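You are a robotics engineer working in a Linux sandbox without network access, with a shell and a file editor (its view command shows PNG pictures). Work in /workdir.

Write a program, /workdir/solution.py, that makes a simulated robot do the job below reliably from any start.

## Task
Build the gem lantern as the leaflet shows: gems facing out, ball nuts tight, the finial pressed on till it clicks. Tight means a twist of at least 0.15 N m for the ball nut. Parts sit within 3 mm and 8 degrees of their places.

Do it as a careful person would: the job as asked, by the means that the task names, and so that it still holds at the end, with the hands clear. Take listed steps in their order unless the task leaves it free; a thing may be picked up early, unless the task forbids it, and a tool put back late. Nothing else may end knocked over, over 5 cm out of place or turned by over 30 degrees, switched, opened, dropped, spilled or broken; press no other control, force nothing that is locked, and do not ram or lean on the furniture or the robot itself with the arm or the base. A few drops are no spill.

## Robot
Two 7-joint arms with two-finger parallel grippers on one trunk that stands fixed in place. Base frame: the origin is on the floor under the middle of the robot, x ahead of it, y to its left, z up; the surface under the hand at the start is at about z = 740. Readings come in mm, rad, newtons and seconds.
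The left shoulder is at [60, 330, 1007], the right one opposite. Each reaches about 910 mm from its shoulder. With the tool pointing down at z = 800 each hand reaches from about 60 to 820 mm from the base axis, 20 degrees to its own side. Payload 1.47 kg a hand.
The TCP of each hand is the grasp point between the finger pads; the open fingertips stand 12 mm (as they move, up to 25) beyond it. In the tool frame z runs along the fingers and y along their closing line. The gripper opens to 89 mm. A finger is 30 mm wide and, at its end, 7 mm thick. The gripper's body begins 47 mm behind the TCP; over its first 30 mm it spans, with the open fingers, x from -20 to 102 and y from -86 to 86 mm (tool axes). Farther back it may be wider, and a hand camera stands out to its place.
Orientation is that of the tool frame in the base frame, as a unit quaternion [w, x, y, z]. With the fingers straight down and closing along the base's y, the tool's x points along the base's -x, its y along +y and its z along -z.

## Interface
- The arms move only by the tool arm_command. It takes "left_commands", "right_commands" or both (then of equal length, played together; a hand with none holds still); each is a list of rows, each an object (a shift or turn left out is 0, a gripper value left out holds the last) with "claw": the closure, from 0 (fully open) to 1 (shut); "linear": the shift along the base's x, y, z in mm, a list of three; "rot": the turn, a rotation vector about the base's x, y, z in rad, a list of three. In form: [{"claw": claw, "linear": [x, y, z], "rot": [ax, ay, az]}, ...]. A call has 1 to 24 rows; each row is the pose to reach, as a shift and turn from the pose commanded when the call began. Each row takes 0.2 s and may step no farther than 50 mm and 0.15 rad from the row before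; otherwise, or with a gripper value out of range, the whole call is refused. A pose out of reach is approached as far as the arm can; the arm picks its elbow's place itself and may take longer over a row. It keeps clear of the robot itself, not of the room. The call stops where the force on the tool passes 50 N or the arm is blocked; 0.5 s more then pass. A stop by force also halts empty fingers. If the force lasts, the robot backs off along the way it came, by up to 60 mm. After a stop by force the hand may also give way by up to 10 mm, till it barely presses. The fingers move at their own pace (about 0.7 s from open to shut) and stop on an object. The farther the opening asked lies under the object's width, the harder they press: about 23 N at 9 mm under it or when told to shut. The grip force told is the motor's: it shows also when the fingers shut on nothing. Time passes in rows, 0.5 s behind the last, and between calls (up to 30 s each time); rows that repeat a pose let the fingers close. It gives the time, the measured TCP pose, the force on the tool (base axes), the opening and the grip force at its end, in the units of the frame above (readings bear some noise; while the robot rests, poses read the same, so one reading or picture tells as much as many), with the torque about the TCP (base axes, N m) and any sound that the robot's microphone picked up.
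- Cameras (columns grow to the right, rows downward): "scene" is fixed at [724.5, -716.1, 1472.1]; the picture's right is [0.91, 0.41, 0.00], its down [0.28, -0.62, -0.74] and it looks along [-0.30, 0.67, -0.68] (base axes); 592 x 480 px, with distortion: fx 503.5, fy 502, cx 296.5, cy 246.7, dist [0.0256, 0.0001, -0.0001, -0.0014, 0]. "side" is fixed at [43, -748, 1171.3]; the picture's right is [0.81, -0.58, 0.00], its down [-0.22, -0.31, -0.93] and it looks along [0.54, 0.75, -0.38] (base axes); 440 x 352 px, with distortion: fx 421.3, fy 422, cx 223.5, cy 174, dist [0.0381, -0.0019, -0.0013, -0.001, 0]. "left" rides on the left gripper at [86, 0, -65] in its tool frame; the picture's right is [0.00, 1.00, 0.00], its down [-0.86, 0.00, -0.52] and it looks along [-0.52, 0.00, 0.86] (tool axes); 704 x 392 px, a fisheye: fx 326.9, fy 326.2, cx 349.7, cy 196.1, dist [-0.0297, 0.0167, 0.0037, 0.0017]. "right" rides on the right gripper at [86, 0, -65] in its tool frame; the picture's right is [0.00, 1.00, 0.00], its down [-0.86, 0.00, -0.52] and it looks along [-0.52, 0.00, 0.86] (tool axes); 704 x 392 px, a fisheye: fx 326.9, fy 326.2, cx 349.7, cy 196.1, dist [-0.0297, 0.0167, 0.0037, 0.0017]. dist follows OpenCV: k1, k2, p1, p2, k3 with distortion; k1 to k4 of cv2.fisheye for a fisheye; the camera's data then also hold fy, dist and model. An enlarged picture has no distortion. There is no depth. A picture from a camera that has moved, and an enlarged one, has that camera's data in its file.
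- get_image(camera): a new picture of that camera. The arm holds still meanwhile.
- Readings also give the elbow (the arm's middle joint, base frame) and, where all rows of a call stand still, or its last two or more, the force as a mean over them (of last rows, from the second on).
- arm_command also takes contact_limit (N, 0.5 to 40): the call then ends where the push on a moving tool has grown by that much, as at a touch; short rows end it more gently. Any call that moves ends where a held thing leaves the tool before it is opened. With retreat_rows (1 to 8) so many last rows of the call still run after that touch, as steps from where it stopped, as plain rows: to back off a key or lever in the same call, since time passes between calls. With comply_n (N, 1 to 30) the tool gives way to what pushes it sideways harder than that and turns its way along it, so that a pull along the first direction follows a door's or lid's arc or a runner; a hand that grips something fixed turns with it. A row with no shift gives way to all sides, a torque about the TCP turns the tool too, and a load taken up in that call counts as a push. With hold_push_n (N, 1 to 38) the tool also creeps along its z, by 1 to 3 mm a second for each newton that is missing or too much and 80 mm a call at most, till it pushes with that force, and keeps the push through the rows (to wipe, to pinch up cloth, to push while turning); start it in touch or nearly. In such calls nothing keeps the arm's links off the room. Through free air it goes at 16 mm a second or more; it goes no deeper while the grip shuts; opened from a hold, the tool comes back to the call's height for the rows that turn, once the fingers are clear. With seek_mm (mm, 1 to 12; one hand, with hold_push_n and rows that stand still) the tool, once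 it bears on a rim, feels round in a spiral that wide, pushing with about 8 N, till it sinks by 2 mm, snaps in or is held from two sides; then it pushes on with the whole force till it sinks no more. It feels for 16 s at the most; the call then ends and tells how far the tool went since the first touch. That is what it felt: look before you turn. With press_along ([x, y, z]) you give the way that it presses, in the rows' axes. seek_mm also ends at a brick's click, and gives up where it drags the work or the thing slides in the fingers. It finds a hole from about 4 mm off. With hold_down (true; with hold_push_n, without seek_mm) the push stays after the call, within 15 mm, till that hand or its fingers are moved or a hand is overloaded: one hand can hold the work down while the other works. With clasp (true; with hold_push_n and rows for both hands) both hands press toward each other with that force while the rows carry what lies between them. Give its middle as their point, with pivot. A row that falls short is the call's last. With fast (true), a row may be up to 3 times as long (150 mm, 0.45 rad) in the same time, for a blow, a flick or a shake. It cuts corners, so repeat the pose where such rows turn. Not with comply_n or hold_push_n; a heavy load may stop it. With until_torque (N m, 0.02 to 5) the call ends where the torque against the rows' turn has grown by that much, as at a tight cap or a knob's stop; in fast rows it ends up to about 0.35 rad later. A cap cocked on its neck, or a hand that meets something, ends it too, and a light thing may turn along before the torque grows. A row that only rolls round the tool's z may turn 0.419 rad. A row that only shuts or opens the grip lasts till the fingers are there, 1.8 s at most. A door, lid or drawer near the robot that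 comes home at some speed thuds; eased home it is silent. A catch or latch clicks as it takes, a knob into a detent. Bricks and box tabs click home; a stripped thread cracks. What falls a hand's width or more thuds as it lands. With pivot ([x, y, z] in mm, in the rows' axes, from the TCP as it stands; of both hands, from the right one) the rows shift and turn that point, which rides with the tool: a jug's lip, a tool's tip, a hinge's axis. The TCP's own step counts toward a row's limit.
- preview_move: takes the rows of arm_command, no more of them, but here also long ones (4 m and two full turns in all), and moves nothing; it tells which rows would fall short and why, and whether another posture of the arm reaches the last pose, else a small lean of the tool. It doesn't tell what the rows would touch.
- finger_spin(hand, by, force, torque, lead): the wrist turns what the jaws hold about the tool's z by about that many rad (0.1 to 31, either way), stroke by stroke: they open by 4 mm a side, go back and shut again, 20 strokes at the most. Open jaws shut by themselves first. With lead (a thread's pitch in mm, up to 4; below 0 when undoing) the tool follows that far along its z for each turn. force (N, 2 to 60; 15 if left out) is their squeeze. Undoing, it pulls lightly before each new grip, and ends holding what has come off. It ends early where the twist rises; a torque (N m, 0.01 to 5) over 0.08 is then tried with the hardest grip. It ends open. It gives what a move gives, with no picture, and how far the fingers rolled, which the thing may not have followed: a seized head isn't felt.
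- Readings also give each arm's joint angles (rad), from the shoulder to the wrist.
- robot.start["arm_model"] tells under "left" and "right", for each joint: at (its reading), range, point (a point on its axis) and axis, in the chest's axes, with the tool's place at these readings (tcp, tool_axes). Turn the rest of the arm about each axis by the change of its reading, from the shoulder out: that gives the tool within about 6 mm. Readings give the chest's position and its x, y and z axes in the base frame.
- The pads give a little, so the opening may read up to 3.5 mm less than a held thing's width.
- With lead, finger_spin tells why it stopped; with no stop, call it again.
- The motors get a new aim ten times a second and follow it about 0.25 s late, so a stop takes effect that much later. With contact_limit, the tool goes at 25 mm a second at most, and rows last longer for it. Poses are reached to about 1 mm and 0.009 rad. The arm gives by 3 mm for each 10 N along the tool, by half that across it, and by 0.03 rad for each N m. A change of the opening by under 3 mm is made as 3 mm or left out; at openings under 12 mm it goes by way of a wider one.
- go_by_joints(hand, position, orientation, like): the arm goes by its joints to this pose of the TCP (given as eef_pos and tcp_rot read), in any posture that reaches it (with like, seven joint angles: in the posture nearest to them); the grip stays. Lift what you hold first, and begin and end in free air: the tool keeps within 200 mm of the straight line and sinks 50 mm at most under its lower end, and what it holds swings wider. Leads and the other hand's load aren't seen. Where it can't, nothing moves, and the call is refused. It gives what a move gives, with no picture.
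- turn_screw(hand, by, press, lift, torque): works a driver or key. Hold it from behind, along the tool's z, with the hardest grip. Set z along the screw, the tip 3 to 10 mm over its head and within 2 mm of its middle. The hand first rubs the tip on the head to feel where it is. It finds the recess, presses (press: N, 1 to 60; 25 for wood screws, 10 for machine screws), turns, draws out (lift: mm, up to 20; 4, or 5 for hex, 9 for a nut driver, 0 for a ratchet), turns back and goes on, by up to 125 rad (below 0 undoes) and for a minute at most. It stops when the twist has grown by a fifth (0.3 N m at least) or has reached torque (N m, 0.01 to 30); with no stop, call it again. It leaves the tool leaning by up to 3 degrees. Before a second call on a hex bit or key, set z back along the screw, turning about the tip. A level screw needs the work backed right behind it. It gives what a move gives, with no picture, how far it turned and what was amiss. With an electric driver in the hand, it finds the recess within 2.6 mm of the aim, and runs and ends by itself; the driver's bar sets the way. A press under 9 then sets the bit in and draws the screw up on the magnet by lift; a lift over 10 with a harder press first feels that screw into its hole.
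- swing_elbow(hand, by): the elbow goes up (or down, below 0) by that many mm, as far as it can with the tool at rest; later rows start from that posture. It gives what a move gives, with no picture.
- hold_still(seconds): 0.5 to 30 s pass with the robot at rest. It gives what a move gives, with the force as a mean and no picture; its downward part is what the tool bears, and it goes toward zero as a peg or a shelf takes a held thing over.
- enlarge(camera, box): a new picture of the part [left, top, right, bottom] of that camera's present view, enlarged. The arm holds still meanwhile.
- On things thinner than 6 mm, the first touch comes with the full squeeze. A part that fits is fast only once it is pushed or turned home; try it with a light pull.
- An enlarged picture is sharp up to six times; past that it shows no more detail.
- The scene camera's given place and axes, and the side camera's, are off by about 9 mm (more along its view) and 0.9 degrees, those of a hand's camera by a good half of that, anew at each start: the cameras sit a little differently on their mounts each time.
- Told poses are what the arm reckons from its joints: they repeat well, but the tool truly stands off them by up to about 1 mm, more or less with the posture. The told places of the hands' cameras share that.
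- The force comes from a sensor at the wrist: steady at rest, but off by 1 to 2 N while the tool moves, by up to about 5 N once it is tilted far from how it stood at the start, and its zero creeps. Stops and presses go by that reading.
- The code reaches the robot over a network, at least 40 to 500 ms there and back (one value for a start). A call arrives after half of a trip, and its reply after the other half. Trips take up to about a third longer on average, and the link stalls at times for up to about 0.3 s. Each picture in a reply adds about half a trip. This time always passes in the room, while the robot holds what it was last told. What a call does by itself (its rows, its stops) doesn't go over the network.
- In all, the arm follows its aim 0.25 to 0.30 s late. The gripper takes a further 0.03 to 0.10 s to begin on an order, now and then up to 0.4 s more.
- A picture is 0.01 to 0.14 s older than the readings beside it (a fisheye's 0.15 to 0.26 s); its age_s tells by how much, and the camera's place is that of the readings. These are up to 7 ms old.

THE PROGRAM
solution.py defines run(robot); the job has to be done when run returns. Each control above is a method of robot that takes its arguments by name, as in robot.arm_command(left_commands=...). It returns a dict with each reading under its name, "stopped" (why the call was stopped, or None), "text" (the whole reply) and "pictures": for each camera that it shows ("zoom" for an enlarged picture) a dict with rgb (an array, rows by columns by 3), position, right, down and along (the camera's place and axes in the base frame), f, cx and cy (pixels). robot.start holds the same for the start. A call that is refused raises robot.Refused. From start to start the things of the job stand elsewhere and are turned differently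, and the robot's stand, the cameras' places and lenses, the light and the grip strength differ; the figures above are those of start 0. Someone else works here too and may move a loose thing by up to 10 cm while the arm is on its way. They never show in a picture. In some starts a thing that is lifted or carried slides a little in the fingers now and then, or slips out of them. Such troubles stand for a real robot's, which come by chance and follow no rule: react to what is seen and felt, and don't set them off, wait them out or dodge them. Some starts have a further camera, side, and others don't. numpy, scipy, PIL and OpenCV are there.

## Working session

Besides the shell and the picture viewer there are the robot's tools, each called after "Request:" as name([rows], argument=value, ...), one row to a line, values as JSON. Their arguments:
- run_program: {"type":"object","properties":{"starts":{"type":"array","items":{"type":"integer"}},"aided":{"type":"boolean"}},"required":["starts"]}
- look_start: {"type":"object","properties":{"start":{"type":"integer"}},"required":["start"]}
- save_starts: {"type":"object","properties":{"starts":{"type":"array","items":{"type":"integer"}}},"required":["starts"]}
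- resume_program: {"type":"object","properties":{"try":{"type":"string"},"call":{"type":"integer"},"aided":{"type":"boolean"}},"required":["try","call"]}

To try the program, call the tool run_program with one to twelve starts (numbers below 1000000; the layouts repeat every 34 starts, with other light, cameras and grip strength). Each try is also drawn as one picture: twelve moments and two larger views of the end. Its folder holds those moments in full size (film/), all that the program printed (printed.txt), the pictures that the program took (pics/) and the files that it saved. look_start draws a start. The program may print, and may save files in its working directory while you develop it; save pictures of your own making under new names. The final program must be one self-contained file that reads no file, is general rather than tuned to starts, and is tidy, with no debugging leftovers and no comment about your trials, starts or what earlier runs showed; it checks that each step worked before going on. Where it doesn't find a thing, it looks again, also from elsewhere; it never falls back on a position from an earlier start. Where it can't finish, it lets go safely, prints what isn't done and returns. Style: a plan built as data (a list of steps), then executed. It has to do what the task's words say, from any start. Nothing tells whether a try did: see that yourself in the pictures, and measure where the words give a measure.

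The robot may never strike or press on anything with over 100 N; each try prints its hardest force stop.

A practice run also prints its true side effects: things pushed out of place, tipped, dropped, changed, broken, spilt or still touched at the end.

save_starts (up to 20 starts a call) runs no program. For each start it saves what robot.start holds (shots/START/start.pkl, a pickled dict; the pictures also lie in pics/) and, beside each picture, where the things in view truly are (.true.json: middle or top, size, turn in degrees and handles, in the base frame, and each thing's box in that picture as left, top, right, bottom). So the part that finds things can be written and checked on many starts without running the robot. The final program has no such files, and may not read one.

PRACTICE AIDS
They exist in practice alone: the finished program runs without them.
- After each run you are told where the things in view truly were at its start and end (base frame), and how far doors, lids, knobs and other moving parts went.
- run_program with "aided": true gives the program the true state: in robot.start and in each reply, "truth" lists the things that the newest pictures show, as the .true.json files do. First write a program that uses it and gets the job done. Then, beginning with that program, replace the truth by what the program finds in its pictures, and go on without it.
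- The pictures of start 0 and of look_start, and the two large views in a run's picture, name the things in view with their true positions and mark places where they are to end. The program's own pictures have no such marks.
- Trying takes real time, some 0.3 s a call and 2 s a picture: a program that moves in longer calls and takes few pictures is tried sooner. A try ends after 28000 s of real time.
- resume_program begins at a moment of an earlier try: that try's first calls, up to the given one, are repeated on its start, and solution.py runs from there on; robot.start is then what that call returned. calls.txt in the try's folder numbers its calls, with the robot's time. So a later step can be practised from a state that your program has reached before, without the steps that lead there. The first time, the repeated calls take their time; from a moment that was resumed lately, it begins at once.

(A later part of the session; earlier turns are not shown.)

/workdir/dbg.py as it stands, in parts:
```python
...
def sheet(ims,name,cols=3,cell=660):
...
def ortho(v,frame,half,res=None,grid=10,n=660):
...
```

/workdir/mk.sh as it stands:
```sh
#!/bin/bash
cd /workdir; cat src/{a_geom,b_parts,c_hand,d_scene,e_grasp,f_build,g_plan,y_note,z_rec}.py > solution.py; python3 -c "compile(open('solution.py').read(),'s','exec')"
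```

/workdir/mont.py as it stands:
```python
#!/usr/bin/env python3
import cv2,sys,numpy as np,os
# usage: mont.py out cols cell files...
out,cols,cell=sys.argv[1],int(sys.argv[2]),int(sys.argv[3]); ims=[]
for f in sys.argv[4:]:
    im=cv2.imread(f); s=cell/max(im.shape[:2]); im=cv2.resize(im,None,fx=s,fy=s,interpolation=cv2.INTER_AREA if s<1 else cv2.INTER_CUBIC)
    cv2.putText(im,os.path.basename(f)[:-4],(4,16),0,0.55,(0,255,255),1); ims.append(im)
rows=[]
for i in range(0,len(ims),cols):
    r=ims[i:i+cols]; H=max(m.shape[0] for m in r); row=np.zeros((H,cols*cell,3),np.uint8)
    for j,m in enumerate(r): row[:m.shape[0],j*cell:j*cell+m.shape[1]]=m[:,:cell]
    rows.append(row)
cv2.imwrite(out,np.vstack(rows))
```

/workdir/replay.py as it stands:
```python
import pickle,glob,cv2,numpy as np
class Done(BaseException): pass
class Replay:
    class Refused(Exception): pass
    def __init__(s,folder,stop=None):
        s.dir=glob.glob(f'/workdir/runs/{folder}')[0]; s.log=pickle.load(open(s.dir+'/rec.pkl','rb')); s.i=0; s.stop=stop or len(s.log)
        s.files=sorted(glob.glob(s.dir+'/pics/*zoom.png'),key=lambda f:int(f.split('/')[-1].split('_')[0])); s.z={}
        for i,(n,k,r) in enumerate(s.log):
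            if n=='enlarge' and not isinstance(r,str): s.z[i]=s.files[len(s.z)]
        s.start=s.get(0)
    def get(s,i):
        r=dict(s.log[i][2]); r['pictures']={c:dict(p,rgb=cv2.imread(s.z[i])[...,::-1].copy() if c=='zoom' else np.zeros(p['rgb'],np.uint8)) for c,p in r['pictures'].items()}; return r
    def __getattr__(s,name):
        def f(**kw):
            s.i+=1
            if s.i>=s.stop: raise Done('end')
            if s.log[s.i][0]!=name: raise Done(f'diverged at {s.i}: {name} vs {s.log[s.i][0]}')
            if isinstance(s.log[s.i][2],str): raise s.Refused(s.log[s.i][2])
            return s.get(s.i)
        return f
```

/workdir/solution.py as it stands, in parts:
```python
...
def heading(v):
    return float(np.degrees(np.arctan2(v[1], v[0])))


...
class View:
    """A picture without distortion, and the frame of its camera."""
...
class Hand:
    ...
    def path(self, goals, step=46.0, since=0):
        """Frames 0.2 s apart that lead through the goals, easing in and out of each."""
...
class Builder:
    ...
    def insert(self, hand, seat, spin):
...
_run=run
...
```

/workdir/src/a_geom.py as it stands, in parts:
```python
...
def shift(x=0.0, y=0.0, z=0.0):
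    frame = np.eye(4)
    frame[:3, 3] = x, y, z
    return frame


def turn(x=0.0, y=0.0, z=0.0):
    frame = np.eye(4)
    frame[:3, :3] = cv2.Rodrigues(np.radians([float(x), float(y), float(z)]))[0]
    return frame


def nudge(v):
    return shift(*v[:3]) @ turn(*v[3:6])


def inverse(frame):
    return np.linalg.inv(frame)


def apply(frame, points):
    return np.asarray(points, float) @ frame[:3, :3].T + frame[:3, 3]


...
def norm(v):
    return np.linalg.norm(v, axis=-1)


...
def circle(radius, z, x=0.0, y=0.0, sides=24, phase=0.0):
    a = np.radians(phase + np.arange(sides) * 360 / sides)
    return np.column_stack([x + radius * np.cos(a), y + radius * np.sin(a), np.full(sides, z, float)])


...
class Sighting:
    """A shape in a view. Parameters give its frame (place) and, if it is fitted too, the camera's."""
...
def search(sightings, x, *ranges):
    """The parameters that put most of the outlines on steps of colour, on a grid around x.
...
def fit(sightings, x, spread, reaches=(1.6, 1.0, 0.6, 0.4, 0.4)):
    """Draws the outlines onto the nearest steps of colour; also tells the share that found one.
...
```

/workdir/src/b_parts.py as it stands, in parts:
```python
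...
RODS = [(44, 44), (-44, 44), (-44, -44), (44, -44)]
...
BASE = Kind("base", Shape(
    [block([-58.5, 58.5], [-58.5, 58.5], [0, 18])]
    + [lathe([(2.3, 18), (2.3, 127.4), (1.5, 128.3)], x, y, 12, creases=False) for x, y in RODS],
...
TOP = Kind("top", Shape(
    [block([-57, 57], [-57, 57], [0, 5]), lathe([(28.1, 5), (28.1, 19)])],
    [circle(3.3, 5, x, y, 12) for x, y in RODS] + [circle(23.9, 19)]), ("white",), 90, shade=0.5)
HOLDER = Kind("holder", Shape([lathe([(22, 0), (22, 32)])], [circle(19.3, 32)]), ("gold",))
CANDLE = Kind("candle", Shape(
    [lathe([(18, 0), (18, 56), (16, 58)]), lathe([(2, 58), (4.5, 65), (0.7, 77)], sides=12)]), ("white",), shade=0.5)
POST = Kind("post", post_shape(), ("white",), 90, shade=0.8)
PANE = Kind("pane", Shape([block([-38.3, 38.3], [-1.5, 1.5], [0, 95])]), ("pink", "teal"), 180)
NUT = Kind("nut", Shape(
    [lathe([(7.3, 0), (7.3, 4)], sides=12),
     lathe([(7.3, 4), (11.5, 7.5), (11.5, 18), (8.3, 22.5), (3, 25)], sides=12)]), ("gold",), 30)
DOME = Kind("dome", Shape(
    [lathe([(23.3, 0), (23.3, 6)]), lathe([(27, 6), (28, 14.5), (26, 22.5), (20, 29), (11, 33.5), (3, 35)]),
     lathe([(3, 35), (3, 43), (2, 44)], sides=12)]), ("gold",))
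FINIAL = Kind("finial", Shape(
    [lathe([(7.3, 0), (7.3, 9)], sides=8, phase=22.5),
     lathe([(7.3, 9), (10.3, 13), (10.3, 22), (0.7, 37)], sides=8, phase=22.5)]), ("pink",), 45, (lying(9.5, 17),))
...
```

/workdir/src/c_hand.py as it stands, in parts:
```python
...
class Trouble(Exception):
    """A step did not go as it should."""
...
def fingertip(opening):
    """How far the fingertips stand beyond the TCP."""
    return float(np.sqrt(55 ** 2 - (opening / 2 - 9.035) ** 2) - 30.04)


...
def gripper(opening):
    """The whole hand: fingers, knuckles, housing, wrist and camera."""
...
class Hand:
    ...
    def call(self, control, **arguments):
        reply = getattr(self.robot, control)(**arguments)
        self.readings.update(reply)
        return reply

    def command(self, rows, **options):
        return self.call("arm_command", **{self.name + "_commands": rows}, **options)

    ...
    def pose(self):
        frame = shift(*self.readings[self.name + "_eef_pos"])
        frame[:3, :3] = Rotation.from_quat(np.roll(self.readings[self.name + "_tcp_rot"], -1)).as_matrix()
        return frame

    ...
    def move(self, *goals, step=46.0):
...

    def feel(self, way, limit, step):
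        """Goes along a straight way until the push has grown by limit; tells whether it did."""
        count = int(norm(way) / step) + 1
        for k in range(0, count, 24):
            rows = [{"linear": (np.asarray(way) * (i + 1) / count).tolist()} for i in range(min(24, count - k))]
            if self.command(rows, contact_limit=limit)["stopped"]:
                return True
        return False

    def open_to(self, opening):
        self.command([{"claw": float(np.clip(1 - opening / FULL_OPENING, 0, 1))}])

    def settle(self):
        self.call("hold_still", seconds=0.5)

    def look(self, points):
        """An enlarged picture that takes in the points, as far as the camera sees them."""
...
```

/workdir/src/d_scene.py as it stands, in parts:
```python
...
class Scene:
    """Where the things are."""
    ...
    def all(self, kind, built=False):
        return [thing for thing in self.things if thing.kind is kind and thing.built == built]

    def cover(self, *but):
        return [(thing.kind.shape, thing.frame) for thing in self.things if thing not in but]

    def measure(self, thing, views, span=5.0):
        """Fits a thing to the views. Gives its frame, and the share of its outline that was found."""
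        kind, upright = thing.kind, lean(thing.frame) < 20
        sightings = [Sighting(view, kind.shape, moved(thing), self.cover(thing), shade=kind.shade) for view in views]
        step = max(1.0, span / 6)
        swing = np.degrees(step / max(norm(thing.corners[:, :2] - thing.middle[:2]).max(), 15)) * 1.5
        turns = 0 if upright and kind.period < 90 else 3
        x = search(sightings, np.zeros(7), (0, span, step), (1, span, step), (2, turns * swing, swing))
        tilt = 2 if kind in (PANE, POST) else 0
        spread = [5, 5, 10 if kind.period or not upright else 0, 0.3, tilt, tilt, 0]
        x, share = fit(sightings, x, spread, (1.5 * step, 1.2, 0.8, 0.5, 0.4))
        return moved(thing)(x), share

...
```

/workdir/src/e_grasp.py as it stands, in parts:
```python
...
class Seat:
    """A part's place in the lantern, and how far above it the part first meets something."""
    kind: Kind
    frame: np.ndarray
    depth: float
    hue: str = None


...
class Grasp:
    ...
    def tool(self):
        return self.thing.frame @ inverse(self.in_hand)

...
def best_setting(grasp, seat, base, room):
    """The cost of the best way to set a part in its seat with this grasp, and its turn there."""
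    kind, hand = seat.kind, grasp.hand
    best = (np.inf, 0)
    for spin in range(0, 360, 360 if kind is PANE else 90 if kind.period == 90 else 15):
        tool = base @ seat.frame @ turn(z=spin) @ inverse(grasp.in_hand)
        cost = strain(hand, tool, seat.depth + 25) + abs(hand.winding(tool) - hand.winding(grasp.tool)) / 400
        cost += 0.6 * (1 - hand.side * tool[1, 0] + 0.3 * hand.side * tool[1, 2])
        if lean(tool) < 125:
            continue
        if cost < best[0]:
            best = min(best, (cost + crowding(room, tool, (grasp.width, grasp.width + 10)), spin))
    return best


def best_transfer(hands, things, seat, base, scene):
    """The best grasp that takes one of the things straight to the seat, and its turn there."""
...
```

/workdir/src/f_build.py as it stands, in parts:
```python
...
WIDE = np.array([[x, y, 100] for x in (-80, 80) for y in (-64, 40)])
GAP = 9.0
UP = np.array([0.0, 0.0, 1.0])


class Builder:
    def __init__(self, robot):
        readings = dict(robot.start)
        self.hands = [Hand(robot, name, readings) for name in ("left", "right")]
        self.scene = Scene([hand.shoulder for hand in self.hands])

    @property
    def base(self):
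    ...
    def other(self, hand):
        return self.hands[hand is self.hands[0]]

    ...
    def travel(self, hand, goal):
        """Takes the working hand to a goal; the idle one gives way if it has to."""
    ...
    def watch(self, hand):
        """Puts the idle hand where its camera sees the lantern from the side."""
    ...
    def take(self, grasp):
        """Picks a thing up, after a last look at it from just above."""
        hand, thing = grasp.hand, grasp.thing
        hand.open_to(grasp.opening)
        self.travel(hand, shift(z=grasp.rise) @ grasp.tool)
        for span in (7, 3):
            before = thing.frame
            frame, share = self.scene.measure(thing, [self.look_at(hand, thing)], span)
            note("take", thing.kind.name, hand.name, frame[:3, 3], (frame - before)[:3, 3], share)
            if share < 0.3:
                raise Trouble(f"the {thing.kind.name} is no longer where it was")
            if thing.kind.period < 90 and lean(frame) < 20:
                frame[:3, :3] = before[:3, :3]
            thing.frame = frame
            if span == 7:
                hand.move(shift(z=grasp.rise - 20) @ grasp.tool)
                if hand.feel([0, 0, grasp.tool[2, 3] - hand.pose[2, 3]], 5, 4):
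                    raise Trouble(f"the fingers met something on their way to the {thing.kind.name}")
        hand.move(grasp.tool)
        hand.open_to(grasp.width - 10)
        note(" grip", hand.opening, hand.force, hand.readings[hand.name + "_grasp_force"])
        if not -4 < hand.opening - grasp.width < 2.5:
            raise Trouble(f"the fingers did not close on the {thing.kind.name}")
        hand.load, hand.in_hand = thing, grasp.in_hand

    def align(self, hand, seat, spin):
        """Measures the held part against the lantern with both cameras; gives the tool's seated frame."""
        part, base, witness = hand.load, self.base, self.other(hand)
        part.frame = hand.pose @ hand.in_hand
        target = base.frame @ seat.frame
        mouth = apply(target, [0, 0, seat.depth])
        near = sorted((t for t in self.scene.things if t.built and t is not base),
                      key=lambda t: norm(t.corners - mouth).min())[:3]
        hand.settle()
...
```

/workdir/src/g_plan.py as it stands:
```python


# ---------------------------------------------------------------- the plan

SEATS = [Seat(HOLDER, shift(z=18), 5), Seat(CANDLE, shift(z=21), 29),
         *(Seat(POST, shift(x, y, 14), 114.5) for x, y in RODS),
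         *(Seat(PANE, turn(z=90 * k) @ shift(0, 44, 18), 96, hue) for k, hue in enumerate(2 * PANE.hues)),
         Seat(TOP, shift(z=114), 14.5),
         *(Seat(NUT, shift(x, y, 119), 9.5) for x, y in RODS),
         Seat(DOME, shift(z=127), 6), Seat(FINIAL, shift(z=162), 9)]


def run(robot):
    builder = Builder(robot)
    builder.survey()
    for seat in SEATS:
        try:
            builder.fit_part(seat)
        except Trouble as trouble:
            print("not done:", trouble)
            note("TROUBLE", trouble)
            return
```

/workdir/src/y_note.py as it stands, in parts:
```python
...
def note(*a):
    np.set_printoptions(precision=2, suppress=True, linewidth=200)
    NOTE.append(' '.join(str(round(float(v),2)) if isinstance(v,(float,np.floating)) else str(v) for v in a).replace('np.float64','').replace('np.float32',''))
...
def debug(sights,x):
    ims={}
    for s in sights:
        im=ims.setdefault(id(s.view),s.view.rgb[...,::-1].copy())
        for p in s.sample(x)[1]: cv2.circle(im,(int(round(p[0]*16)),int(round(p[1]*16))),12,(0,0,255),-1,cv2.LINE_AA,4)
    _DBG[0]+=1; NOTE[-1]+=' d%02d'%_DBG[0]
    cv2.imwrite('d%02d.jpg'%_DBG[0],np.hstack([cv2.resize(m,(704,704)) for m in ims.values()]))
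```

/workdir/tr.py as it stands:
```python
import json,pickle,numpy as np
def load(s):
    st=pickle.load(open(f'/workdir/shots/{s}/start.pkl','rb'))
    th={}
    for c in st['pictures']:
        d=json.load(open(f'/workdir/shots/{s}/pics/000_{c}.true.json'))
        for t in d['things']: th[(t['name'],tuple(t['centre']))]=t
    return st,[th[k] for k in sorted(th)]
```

```bash
cd /workdir
python - <<'E'
p='src/c_hand.py'; s=open(p).read()
a=s.index("    def feel"); b=s.index("    def open_to")
s=s[:a]+'''    def feel(self, goal, limit, step):
        """Goes straight to a goal until the push has grown by limit; tells whether it did."""
        origin = self.pose
        way, swing = goal[:3, 3] - origin[:3, 3], Rotation.from_matrix(goal[:3, :3] @ origin[:3, :3].T).as_rotvec()
        count = int(max(norm(way), 100 * norm(swing)) / step) + 1
        for k in range(0, count, 24):
            rows = [{"linear": (way * i / count).tolist(), "rot": (swing * i / count).tolist()}
                    for i in range(1, min(24, count - k) + 1)]
            if self.command(rows, contact_limit=limit)["stopped"]:
                return True
        return False

'''+s[b:]
open(p,'w').write(s)

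p='src/d_scene.py'; s=open(p).read()
s=s.replace("spread = [5, 5, 10 if kind.period or not upright else 0, 0.3, tilt, tilt, 0]","spread = [5, 5, 10 if kind.period or not upright else 0, 0, tilt, tilt, 0]")
open(p,'w').write(s)

p='src/e_grasp.py'; s=open(p).read()
s=s.replace('''    """A part's place in the lantern, and how far above it the part first meets something."""
    kind: Kind
    frame: np.ndarray
    depth: float
    hue: str = None
''','''    """A part's place in the lantern. It enters depth above there, and is clear of it at hover."""
    kind: Kind
    frame: np.ndarray
    depth: float
    hover: float
    hue: str = None
''').replace("seat.depth + 25)","seat.hover)")
open(p,'w').write(s)

p='src/f_build.py'; s=open(p).read()
s=s.replace('''GAP = 9.0
UP = np.array([0.0, 0.0, 1.0])
''','''PECKS = [np.zeros(3), *circle(0.9, 0, sides=6), *circle(1.8, 0, sides=10)]
''')
s=s.replace("if hand.feel([0, 0, grasp.tool[2, 3] - hand.pose[2, 3]], 5, 4):","if hand.feel(grasp.tool, 5, 4):")
s=s.replace('''        self.scene = Scene([hand.shoulder for hand in self.hands])
''','''        self.scene = Scene([hand.shoulder for hand in self.hands])
        self.parallax = np.zeros(3)
''')
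a=s.index("    def align")
s=s[:a]+'''    def align(self, hand, seat, spin, close):
        """Measures the held part against the lantern with both cameras; gives the tool's seated frame."""
        part, base, witness = hand.load, self.base, self.other(hand)
        part.frame = hand.pose @ hand.in_hand
        target = base.frame @ seat.frame @ turn(z=spin)
        mouth = apply(target, [0, 0, seat.depth])
        near = sorted((t for t in self.scene.things if t.built and t is not base),
                      key=lambda t: norm(t.corners - mouth).min())[:3]
        points = np.vstack([part.corners, base.corners])
        if close:
            across = apply(target, part.kind.shape.corners)[:, :2] - mouth[:2]
            points = mouth + np.array([[*(xy + 14 * xy / norm(xy)), z] for xy in across for z in (-22, 32)])
        hand.settle()
        own, side = hand.look(points), witness.look(points)
        side.cover.append((gripper(round(hand.opening)), own.tool))
        part.frame = own.tool @ hand.in_hand
        pivot, pads = shift(*mouth), shift(z=fingertip(hand.opening) - 9)

        def lantern(x):
            return shift(*x[0:3]) @ pivot @ turn(*x[3:6]) @ inverse(pivot)

        def in_hand(x):
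            return pads @ nudge(x[6:12]) @ inverse(pads) @ hand.in_hand

        def sightings(thing, place):
            count = 600 if close else 300
            return [Sighting(view, thing.kind.shape, place, self.scene.cover(thing), camera, thing.kind.shade, count)
                    for view, camera in ((own, None), (side, lambda x: shift(*x[12:15]) @ side.frame))]

        held = sightings(part, lambda x: own.tool @ in_hand(x))
        fixed = [sightings(t, lambda x, t=t: lantern(x) @ t.frame) for t in [base, *near]]
        by_own, by_side = [pair[0] for pair in fixed], [pair[1] for pair in fixed]
        x, spin_free = np.zeros(15), 2 if seat.kind.period == 90 else 0
        if close:
            x[12:15] = self.parallax
            spread = [1, 1, 1, 0, 0, 0.1, 0.5, 0.2, 0.5, 0.1, 0.3, 0.1 * spin_free, 1, 1, 1]
        else:
            across = 12 + int(abs(side.frame[1, 0]) > abs(side.frame[0, 0]))
            x = search(by_own, x, (0, 5, 0.8), (1, 5, 0.8))
            x, _ = fit(by_own, x, [3, 3, 0, 0, 0, 2] + [0] * 9)
            x = search(by_side, x, (across, 8, 0.8), (14, 8, 0.8))
            x, _ = fit(by_side, x, [0] * 12 + [3, 3, 3])
            x = search(held, x, (6, 10, 0.8), (8, 14, 0.8), (10, 12, 1.5))
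            spread = [3, 3, 3, 0.2, 0.2, 2, 3, 0.5, 3, 0.3, 3, spin_free, 3, 3, 3]
        x, _ = fit(held + by_own + by_side, x, spread)
        shares = [fit(group, x, [1e-3] * 15, (0.4,))[1] for group in (held[:1], held[1:], by_own, by_side)]
        note(" close" if close else " align", x, np.array(shares))
        debug(held + by_own + by_side, x)
        if not close and (min(shares[:2]) < 0.3 or min(shares[2:]) < 0.25):
            raise Trouble(f"the {part.kind.name} and the lantern were not both seen")
        hand.in_hand, self.parallax = in_hand(x), x[12:15]
        level = shift(*x[:3]) @ pivot @ turn(z=x[5]) @ inverse(pivot)
        for thing in self.scene.things:
            if thing.built:
                thing.frame = level @ thing.frame
        return lantern(x) @ target @ inverse(own.tool @ hand.in_hand) @ hand.pose

    def approach(self, hand, seat, spin):
        """Brings the held part just over its seat, by eye; gives the tool's seated frame."""
        hover, corners = shift(z=seat.hover), hand.load.kind.shape.corners
        self.travel(hand, hover @ self.base.frame @ seat.frame @ turn(z=spin) @ inverse(hand.in_hand))
        self.watch(self.other(hand))
        for _ in range(3):
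            seated = self.align(hand, seat, spin, close=False)
            miss = apply(hover @ seated @ hand.in_hand, corners) - apply(hand.pose @ hand.in_hand, corners)
            hand.move(hover @ seated)
            if norm(miss).max() < 4:
                break
        if hand.feel(shift(z=seat.depth + 8) @ seated, 4, 4):
            raise Trouble(f"the {seat.kind.name} met something above its place")
        return self.align(hand, seat, spin, close=True)

    def lead_in(self, hand, seat, seated):
        """Sets one corner of a pane in its groove and slides it home there, so the other finds room."""
        foot = seated @ hand.in_hand
        for x, z, tilt in ((-1.5, 6, 4), (-1.5, -0.8, 4), (1.3, -0.8, 4), (1.0, -5, 0), (0, -9, 0)):
            met = hand.feel(foot @ shift(x, 0, seat.depth + z) @ turn(y=tilt) @ inverse(hand.in_hand), 4, 1)
            note("  lead", met, hand.force)
            if met:
                return

    def lower(self, hand, seat, seated):
        """Feels the part down into its seat, trying beside the spot wherever it bears on a rim."""
        for k, aside in enumerate(PECKS):
            line, height = shift(*aside) @ seated, hand.pose[2, 3] - seated[2, 3]
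            if k:
                hand.move(shift(z=2.5) @ hand.pose, shift(z=height + 2) @ line)
            levels = {seat.depth + 4: 2, seat.depth + 1.5: 1, max(seat.depth - 4, 0): 0.7, 7: 4, -4: 0.7}
            for level, step in sorted(levels.items(), reverse=True):
                if level < height and hand.feel(shift(z=level) @ line, 5, step):
                    break
            note("  down", aside[:2], (hand.pose - seated)[:3, 3], hand.force)
            if hand.pose[2, 3] < seated[2, 3] + SLACK.get(seat.kind, 2):
                return
        raise Trouble(f"the {seat.kind.name} did not go in")

    def let_go(self, hand, rise):
        thing = hand.load
        thing.frame = hand.pose @ hand.in_hand
        hand.open_to(hand.opening + 12)
        hand.load = None
        hand.move(shift(z=rise) @ hand.pose)

    def fit_part(self, seat):
        loose = [t for t in self.scene.all(seat.kind) if t.hue == seat.hue]
        grasp, spin = best_transfer(self.hands, loose, seat, self.base.frame, self.scene)
        if not grasp:
            raise Trouble(f"no way to take the {seat.kind.name} to its place")
        hand, thing = grasp.hand, grasp.thing
        self.take(grasp)
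        seated = self.approach(hand, seat, spin)
        if seat.kind is PANE:
            self.lead_in(hand, seat, seated)
        self.lower(hand, seat, seated)
        if seat.kind is NUT:
            for _ in range(3):
                r = hand.call("finger_spin", hand=hand.name, by=20, force=15, torque=0.2, lead=0.8)
                note(r["text"].replace("\\n", " | "), (hand.pose - seated)[:3, 3])
                if "tight" in r["text"] or "twist" in r["text"]: break
            hand.load = None
            hand.move(shift(z=50) @ hand.pose)
        elif seat.kind is FINIAL:
            hand.feel(shift(z=-10) @ seated, 25, 0.5)
            note(hand.readings["text"].replace("\\n", " | "), (hand.pose - seated)[:3, 3])
            self.let_go(hand, 50)
        else:
            self.let_go(hand, grasp.rise)
        thing.frame, thing.built = self.base.frame @ seat.frame @ turn(z=spin), True


SLACK = {NUT: 12, FINIAL: 7, DOME: 4}
'''
open(p,'w').write(s)
p='src/g_plan.py'; s=open(p).read()
a=s.index("SEATS"); b=s.index("def run")
s=s[:a]+'''SEATS = [Seat(HOLDER, shift(z=18), 5, 30), Seat(CANDLE, shift(z=22), 28, 53),
         *(Seat(POST, shift(x, y, 14), 114.3, 139) for x, y in RODS),
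         *(Seat(PANE, turn(z=90 * k) @ shift(0, 44, 18), 96, 133, hue) for k, hue in enumerate(2 * PANE.hues)),
         Seat(TOP, shift(z=114), 14.3, 39),
         *(Seat(NUT, shift(x, y, 119), 9.3, 34) for x, y in RODS),
         Seat(DOME, shift(z=127), 6, 36), Seat(FINIAL, shift(z=162), 9, 34)]


'''+s[b:]
open(p,'w').write(s)
E
./mk.sh; cat > nt.sh <<'E'
#!/bin/bash
# nt.sh run-glob [pattern] [tail]: compact notes
for f in /workdir/runs/$1/notes.txt; do echo "== $(basename $(dirname $f))"; grep -E "${2:-.}" $f | sed -E 's/ +/ /g; s/\[ /[/g; s/ \]/]/g' | cut -c1-${4:-170} | tail -${3:-30}; done
E
chmod +x nt.sh
```

```text
(no output)
```

Request:
run_program(starts=[14,5])

```text
start 14: the program ran to its end; ended at 840 s after 470 calls; force stops 0; side effects: ln top is still touched; picture: runs/015_start14/film.png
truly, at the start (base frame, mm): lantern base middle [502.0, 159.0, 804.0], turned 91.0 degrees; grooved post middle [481.0, 462.0, 802.0], turned -94.0 degrees; gem pane middle [449.0, 346.0, 793.0], turned -93.0 degrees; grooved post middle [532.0, 459.0, 802.0], turned -94.0 degrees; gem pane middle [497.0, 343.0, 793.0], turned -93.0 degrees; grooved post middle [584.0, 455.0, 802.0], turned -94.0 degrees; gem pane middle [593.0, 339.0, 793.0], turned -93.0 degrees; grooved post middle [636.0, 452.0, 802.0], turned -94.0 degrees; gem pane middle [545.0, 341.0, 793.0], turned -93.0 degrees; votive holder middle [374.0, 27.0, 756.0], turned 7.0 degrees; votive candle middle [499.0, -211.0, 779.0], turned 40.0 degrees; lantern top middle [497.0, -50.0, 749.0], turned -140.0 degrees; lantern dome middle [586.0, -234.0, 762.0], turned 165.0 degrees; ball nut middle [475.0, -312.0, 752.0], turned -67.0 degrees; ball nut middle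 [431.0, -276.0, 752.0], turned 175.0 degrees; ball nut middle [597.0, -307.0, 752.0], turned 172.0 degrees
truly, at the end (base frame, mm): lantern base middle [502.0, 159.0, 804.0], turned 91.0 degrees; grooved post middle [547.0, 115.0, 804.0], turned -90.0 degrees; gem pane middle [502.0, 205.0, 805.0], turned -179.0 degrees; grooved post middle [458.0, 203.0, 804.0], turned -89.0 degrees; gem pane middle [457.0, 159.0, 805.0], turned -89.0 degrees; grooved post middle [546.0, 204.0, 804.0], turned -89.0 degrees; gem pane middle [502.0, 114.0, 805.0], turned 0.0 degrees; grooved post middle [459.0, 114.0, 804.0], turned -92.0 degrees; gem pane middle [548.0, 158.0, 805.0], turned 91.0 degrees; votive holder middle [503.0, 159.0, 774.0], turned 35.0 degrees; votive candle middle [503.0, 160.0, 801.0], turned 71.0 degrees; lantern top middle [508.0, 159.0, 878.0], turned -89.0 degrees; lantern dome middle [586.0, -234.0, 762.0], turned 165.0 degrees; ball nut middle [475.0, -312.0, 752.0], turned -67.0 degrees; ball nut middle [431.0, -276.0, 752.0], turned 175.0 degrees; ball nut middle [597.0, -307.0, 752.0], turned 172.0 degrees
not done: the top did not go in

start 5: the program ran to its end; ended at 110 s after 67 calls; force stops 0; side effects: ln cup is still touched; picture: runs/015_start5/film.png
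truly, at the start (base frame, mm): lantern base middle [422.0, 86.0, 804.0], turned -179.0 degrees; grooved post middle [507.0, 442.0, 802.0], turned -109.0 degrees; gem pane middle [427.0, 267.0, 793.0], turned -88.0 degrees; grooved post middle [556.0, 425.0, 802.0], turned -109.0 degrees; gem pane middle [475.0, 268.0, 793.0], turned -88.0 degrees; grooved post middle [605.0, 407.0, 802.0], turned -109.0 degrees; gem pane middle [571.0, 271.0, 793.0], turned -88.0 degrees; grooved post middle [654.0, 390.0, 802.0], turned -109.0 degrees; gem pane middle [523.0, 270.0, 793.0], turned -88.0 degrees; votive holder middle [621.0, 10.0, 756.0], turned -164.0 degrees; votive candle middle [583.0, -217.0, 779.0], turned 83.0 degrees; lantern top middle [434.0, -53.0, 749.0], turned 178.0 degrees; lantern dome middle [378.0, -349.0, 762.0], turned 43.0 degrees; ball nut middle [456.0, -245.0, 752.0], turned -122.0 degrees; ball nut middle [587.0, -86.0, 752.0], turned -152.0 degrees; ball nut middle [392.0, -188.0, 752.0], turned -160.0 degrees
truly, at the end (base frame, mm): lantern base middle [422.0, 86.0, 804.0], turned -179.0 degrees; grooved post middle [507.0, 442.0, 802.0], turned -109.0 degrees; gem pane middle [427.0, 267.0, 793.0], turned -88.0 degrees; grooved post middle [556.0, 425.0, 802.0], turned -109.0 degrees; gem pane middle [475.0, 268.0, 793.0], turned -88.0 degrees; grooved post middle [605.0, 407.0, 802.0], turned -109.0 degrees; gem pane middle [571.0, 271.0, 793.0], turned -88.0 degrees; grooved post middle [654.0, 390.0, 802.0], turned -109.0 degrees; gem pane middle [523.0, 270.0, 793.0], turned -88.0 degrees; votive holder middle [423.0, 85.0, 803.0], turned -163.0 degrees; votive candle middle [583.0, -217.0, 779.0], turned 83.0 degrees; lantern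 top middle [434.0, -53.0, 749.0], turned 178.0 degrees; lantern dome middle [378.0, -349.0, 762.0], turned 43.0 degrees; ball nut middle [456.0, -245.0, 752.0], turned -122.0 degrees; ball nut middle [587.0, -86.0, 752.0], turned -152.0 degrees; ball nut middle [392.0, -188.0, 752.0], turned -160.0 degrees
not done: the holder and the lantern were not both seen
```

```bash
cd /workdir; ./nt.sh 015_start5 'align|close' 3; ./nt.sh 015_start14 'align|close' 26;  ./nt.sh 015_start14 'down' 30 90 | head -14; cd runs; python ../mont.py ../tmp/a.jpg 1 1100 015_start5/d01.jpg $(ls 015_start14/d*.jpg | tail -2)
```

```text
== 015_start5
 align [-0.34 2.1 -0.14 0.03 0.03 -0.08 0.68 0.11 -0.26 0.02 -0.3 0. 0.16 -0.08 6.51] [0.85 0.09 0.49 0.6] d01
== 015_start14
 close [-0.13 0.41 0.25 0. 0. -0.06 0.32 -0.05 -0.96 -0.02 0.14 0. -1.44 -0.92 -0.69] [0.99 0.97 0.89 0.83] d04
 align [-0.21 1.32 0.02 -0.61 0.06 0.31 -2.46 0.11 2.07 -0.13 0.62 -0.43 -0.52 2.44 -3.6] [0.96 0.84 0.64 0.57] d05
 align [0.22 0.51 0.47 -0.51 0.11 0.24 0.03 -0.03 -0.1 -0.01 0.13 0.09 -0.4 3.24 -3.82] [0.9 0.8 0.66 0.54] d06
 close [-0.18 -0.41 0.66 0. 0. 0.01 0.03 0.04 -0.16 -0.01 0.09 0.03 -0.49 2.53 -3.5] [0.96 0.97 0.69 0.73] d07
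 align [-0.08 0.26 -1.55 -0.48 0.04 -0.64 -2.15 0.01 1.35 0.14 0.67 0.7 0.73 -3.03 -1.58] [0.92 0.96 0.63 0.58] d08
 close [0.31 -0.99 0.44 0. 0. 0.03 0.07 0.03 -0.06 -0.01 -0.04 -0.02 0.68 -2.42 -1.72] [0.99 0.98 0.71 0.63] d09
 align [0.85 -0.07 0.34 -0.02 0.15 0.49 -2.46 0.09 1.27 -0.03 0.41 0.53 1.37 -2.65 -1.46] [0.96 0.97 0.65 0.61] d10
 close [-0.15 -0.03 -0.4 0. 0. 0.07 0.34 -0.02 -0.27 -0. -0.03 -0.04 0.98 -1.71 -1.9] [0.99 0.97 0.61 0.82] d11
 align [-0.34 -0.06 -0.73 0.15 0.18 -0.46 -2.96 0.08 3.14 -0.2 1. 0.12 -0.13 -0.4 -3.18] [0.96 0.89 0.7 0.71] d12
 close [0.05 0.19 0.35 0. 0. 0.16 0.19 0.01 0.28 -0. 0.02 0.02 0.67 -2.8 -1.57] [0.98 0.97 0.74 0.89] d13
 align [-0.44 -0.79 -0.61 -0.24 -0.06 0.64 -1.02 0.18 9.46 0.28 -1.05 0. -0.13 -0.27 -3.98] [0.64 0.87 0.6 0.62] d14
 align [-0.44 0.03 0.11 0.01 -0.04 0.38 -0.27 -0.04 0.49 -0.14 0.05 0. -0.36 -0.81 -4.23] [0.69 0.9 0.49 0.67] d15
 close [-0.36 -0.19 -0.66 0. 0. -0.04 -0.38 -0.03 0.21 -0.1 0.03 0. -0.97 -0.38 -4.98] [0.83 0.98 0.62 0.86] d16
 align [1.21 1.23 1.53 -0.08 -0.14 -0.42 0.09 -0.09 1.95 -0.21 1.08 0. 0.53 0.31 -2.13] [0.71 0.77 0.65 0.6] d17
 align [0.12 -0.03 0.22 -0.05 -0.13 0.05 -0.7 -0.02 -0.54 -0.1 0.16 0. 0.69 0.32 -1.84] [0.71 0.76 0.67 0.61] d18
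 close [0.12 -0.29 0.24 0. 0. 0.08 0.2 0.03 0.45 0.1 -0.16 0. 0.77 0.16 -1.7] [0.77 0.94 0.72 0.9] d19
 align [-1.93 -0.09 -0.47 -0.07 -0.1 -0.58 -0.07 -0.02 -0.05 -0.11 0.08 0. 1.56 -1.59 0.32] [0.9 0.74 0.75 0.73] d20
 align [-0.04 -0.21 0. -0.11 -0.07 -0.05 -0.08 0. 0.05 -0. 0.02 0. 1.52 -1.43 -0.06] [0.89 0.71 0.71 0.74] d21
 close [0.04 0.19 -0.78 0. 0. 0.05 0.02 -0.02 0.98 -0.06 0.06 0. 1.21 -0.5 -1.7] [0.95 0.96 0.9 0.84] d22
 align [1. 0.81 0.73 0.07 -0.05 -0.3 5.42 0.2 1.41 0.01 4.32 0. 1.15 1.04 -1.85] [0.8 0.92 0.75 0.73] d23
 align [0.08 -0.19 -0.06 0.04 -0.04 -0.01 0.09 -0.01 -0.05 -0. 0.11 0. 1.19 0.95 -1.87] [0.72 0.92 0.76 0.74] d24
 close [-0.2 0.22 -0.12 0. 0. -0.02 -0.43 -0.07 -0.15 -0.09 -0.2 0. 0.9 1.29 -2.23] [0.91 1. 0.84 0.95] d25
 align [0.72 -1.95 3.06 0.11 0.13 0.09 -1.61 0.02 0.73 -0.29 -0.02 -0.37 0.14 2.13 -2.48] [0.82 0.69 0.38 0.64] d26
 align [4.74 -2.85 -0.9 0.19 0.21 0.18 3.85 0.22 2.83 0.22 0.06 -0.03 4.41 0.42 -4.41] [0.35 0.87 0.33 0.65] d27
 align [-2.92 4.66 0.37 0.13 0.03 0. -3.82 -0.36 -2.71 -0.41 -0.25 -0.01 1.15 5.68 -4.57] [0.86 0.51 0.49 0.67] d28
 close [0.23 0.4 -0.06 0. 0. -0.07 0.05 -0.05 -0.04 -0.04 -0.05 -0.02 1.03 6.74 -5.11] [0.78 0.48 0.52 0.72] d29
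== 015_start14
 down [0.45 -0.78] [0.11 -0.33 2.11] [-0.2 -0.3 0.6]
 down [1.8 0.] [1.51 0.17 2.11] [-0.3 -0.2 0.3]
 down [1.46 1.06] [1.31 0.47 2.11] [0. -0.5 0.9]
 down [0.56 1.71] [0.31 1.67 1.91] [-0.3 -0.2 0.7]
 down [0. 0.] [-0.09 -1.01 -1.27] [0. -2.7 0.8]
 down [0. 0.] [-0.82 0.23 -1.13] [-3.2 1.4 1.9]
 down [0. 0.] [-0.27 -0.45 2.22] [-0.6 0.7 0.3]
 down [0.9 0.] [0.43 -0.55 1.32] [-1.8 0.3 -0.8]
 down [0. 0.] [-0.1 0.12 -0.96] [0.1 -0.9 0.8]
 down [0. 0.] [0.04 -0. -1.44] [0.3 0.4 0.6]
 down [0. 0.] [-0.24 0.37 1.2] [-0.6 -2.4 1.3]
 down [0. 0.] [-0.41 0.03 0.32] [0.3 0.3 1.3]
 down [0. 0.] [-0.08 -0.04 -0.81] [0. 0.5 0.9]
```

View /workdir/tmp/a.jpg

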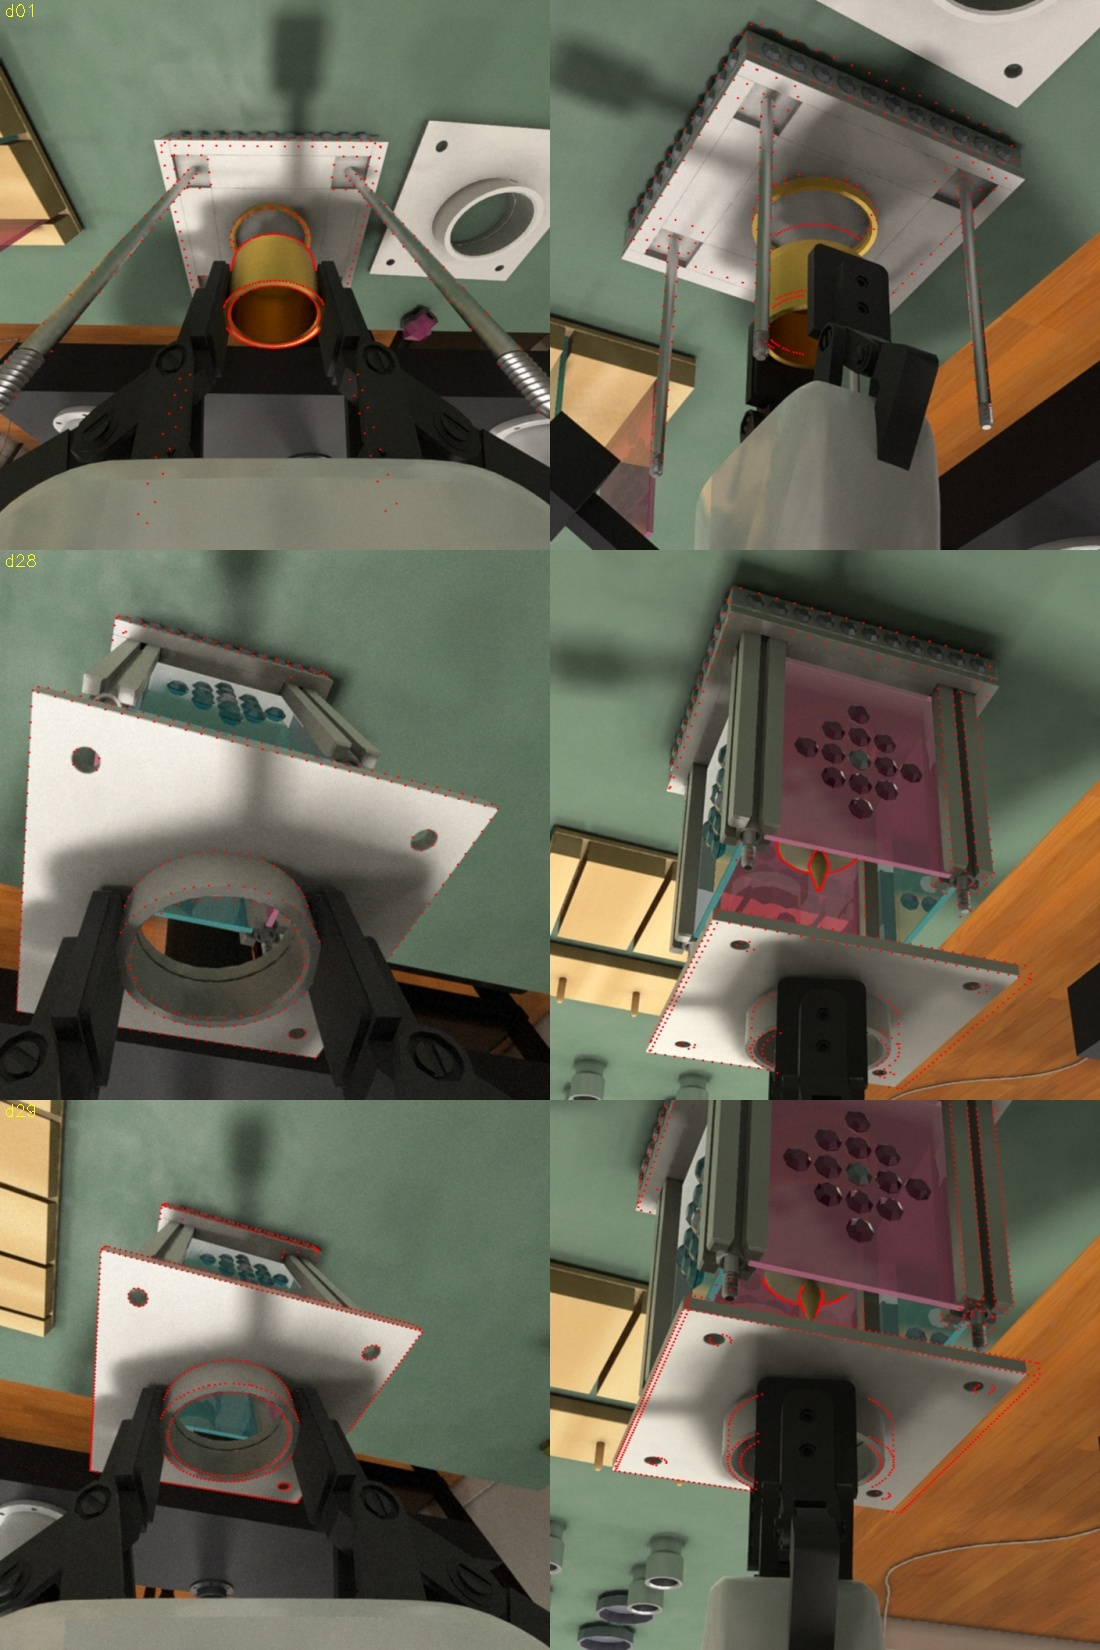

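```bash
cd /workdir && python - <<'E'
from tr import load
import collections
d=collections.defaultdict(collections.Counter)
for s in range(34):
    st,tr=load(s)
    for t in tr: d[t['name']][tuple(t['size'])]+=1
for k,v in d.items(): print(k,dict(v))
E
cat > tmp/cap.py <<'E'
# replay a run with its own solution.py, capturing align() sightings
import sys,pickle,importlib.util,os
sys.path.insert(0,'/workdir')
from replay import *
def capture(run,stop=None):
    r=Replay(run,stop); spec=importlib.util.spec_from_file_location('S',r.dir+'/solution.py'); S=importlib.util.module_from_spec(spec); sys.modules['S']=S; spec.loader.exec_module(S)
    out=[]; S.debug=lambda s,x: out.append((s,x.copy(),[(q.place(x),q.camera(x) if q.camera else q.view.frame) for q in s]))
    try: S._run(r)
    except Done as e: print(e)
    return S,out
E
cat > tmp/f1.py <<'E'
from cap import *
import dbg
S,out=capture('015_start5')
s,x,fr=out[0]
ims=[]
for q,(P,C) in list(zip(s,fr))[2:4]:
    q.view.frame=C
    ims.append(dbg.ortho(q.view,P@S.shift(z=18),75,n=640))
dbg.sheet(ims,'/workdir/tmp/a.jpg',2,640)
E
cd tmp && python f1.py
```

```text
ball nut {(23.0, 23.0, 25.0): 102}
gem pane {(77.0, 6.0, 95.0): 136}
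grooved post {(18.0, 18.0, 100.0): 136}
lantern base {(122.0, 122.0, 128.0): 34}
lantern dome {(56.0, 53.0, 44.0): 34}
lantern top {(114.0, 114.0, 19.0): 34}
votive candle {(36.0, 36.0, 77.0): 34}
votive holder {(44.0, 44.0, 32.0): 34}
not done: the holder and the lantern were not both seen
```

View /workdir/tmp/a.jpg

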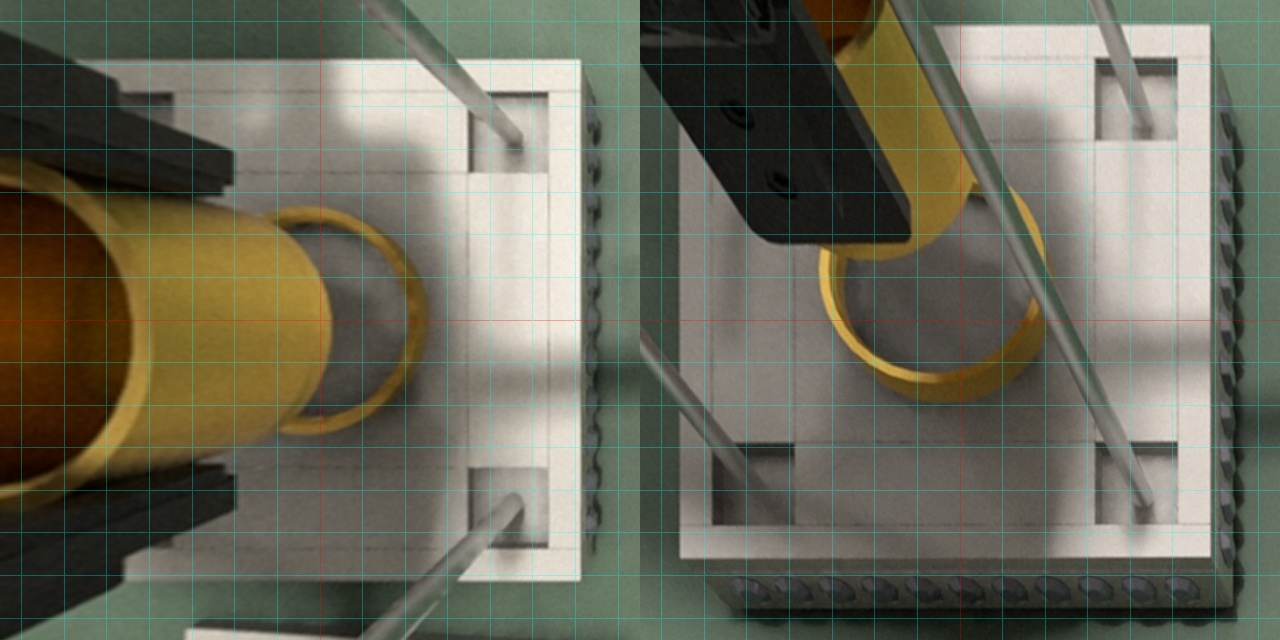

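```bash
cd /workdir/tmp && cat > f2.py <<'E'
from cap import *
import dbg,pickle
S,out=capture('015_start14')
data=[[dict(rgb=q.view.rgb,f=q.view.f,centre=q.view.centre,cam=C,place=P,kind=[k.name for k in (S.BASE,S.TOP,S.HOLDER,S.CANDLE,S.POST,S.PANE,S.NUT,S.DOME,S.FINIAL) if k.shape is q.shape][0]) for q,(P,C) in zip(s,fr)] for s,x,fr in out]
pickle.dump(data,open('al14.pkl','wb'))
ims=[]
s,x,fr=out[7]
q,(P,C)=list(zip(s,fr))[2]; q.view.frame=C; ims.append(dbg.ortho(q.view,P@S.shift(z=18),75,n=640))
s,x,fr=out[22]
q,(P,C)=list(zip(s,fr))[1]; q.view.frame=C; ims.append(dbg.ortho(q.view,P@S.shift(0,3,47.5)@S.turn(x=90),55,n=640))
dbg.sheet(ims,'/workdir/tmp/a.jpg',2,640)
E
time python f2.py
```

```text
not done: the top did not go in
real	1m33.326s
user	1m30.772s
sys	0m3.428s
```

View /workdir/tmp/a.jpg

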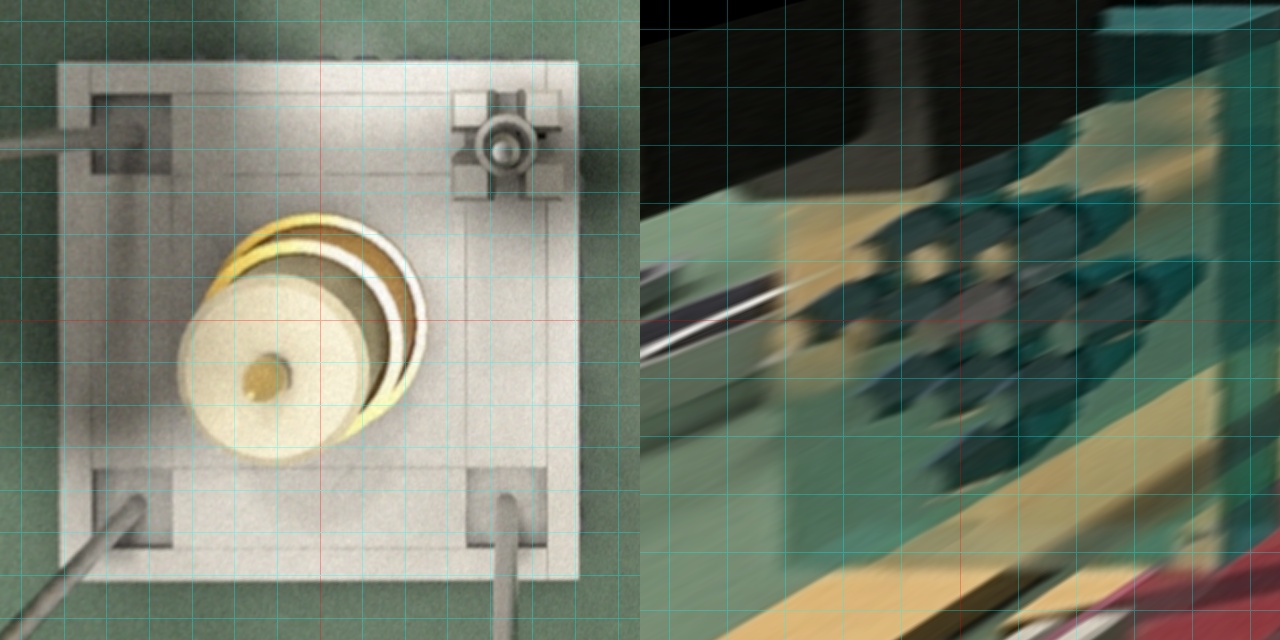

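```bash
cd /workdir/tmp && sed -i 's/block(\[-58.5, 58.5\], \[-58.5, 58.5\], \[0, 18\])/block([-61, 61], [-61, 61], [0, 18])/' ../src/b_parts.py && cat > f3.py <<'E'
import sys; sys.path.insert(0,'/workdir')
import pickle,dbg,numpy as np,solution as S
D=pickle.load(open('al14.pkl','rb'))
def V(d): return S.View(dict(rgb=d['rgb'],f=d['f'],cx=d['centre'][0]+.5,cy=d['centre'][1]+.5),d['cam'],np.zeros(2))
d=D[25][3]; v=V(d); P=d['place']; eye=S.apply(S.inverse(P),d['cam'][:3,3]); k=round(S.heading(eye)/90)*90-90; print(d['kind'],eye,k)
F=P@S.turn(z=k)
ims=[dbg.ortho(v,F@S.shift(0,46,18+47.5)@S.turn(x=90),55,n=640),dbg.ortho(v,F@S.shift(0,61,9)@S.turn(x=90),70,n=640)[220:420]]
dbg.sheet(ims,'/workdir/tmp/a.jpg',2,640)
E
python f3.py
```

```text
candle [ 87.04398579 -14.14684417 221.18877976] -90
```

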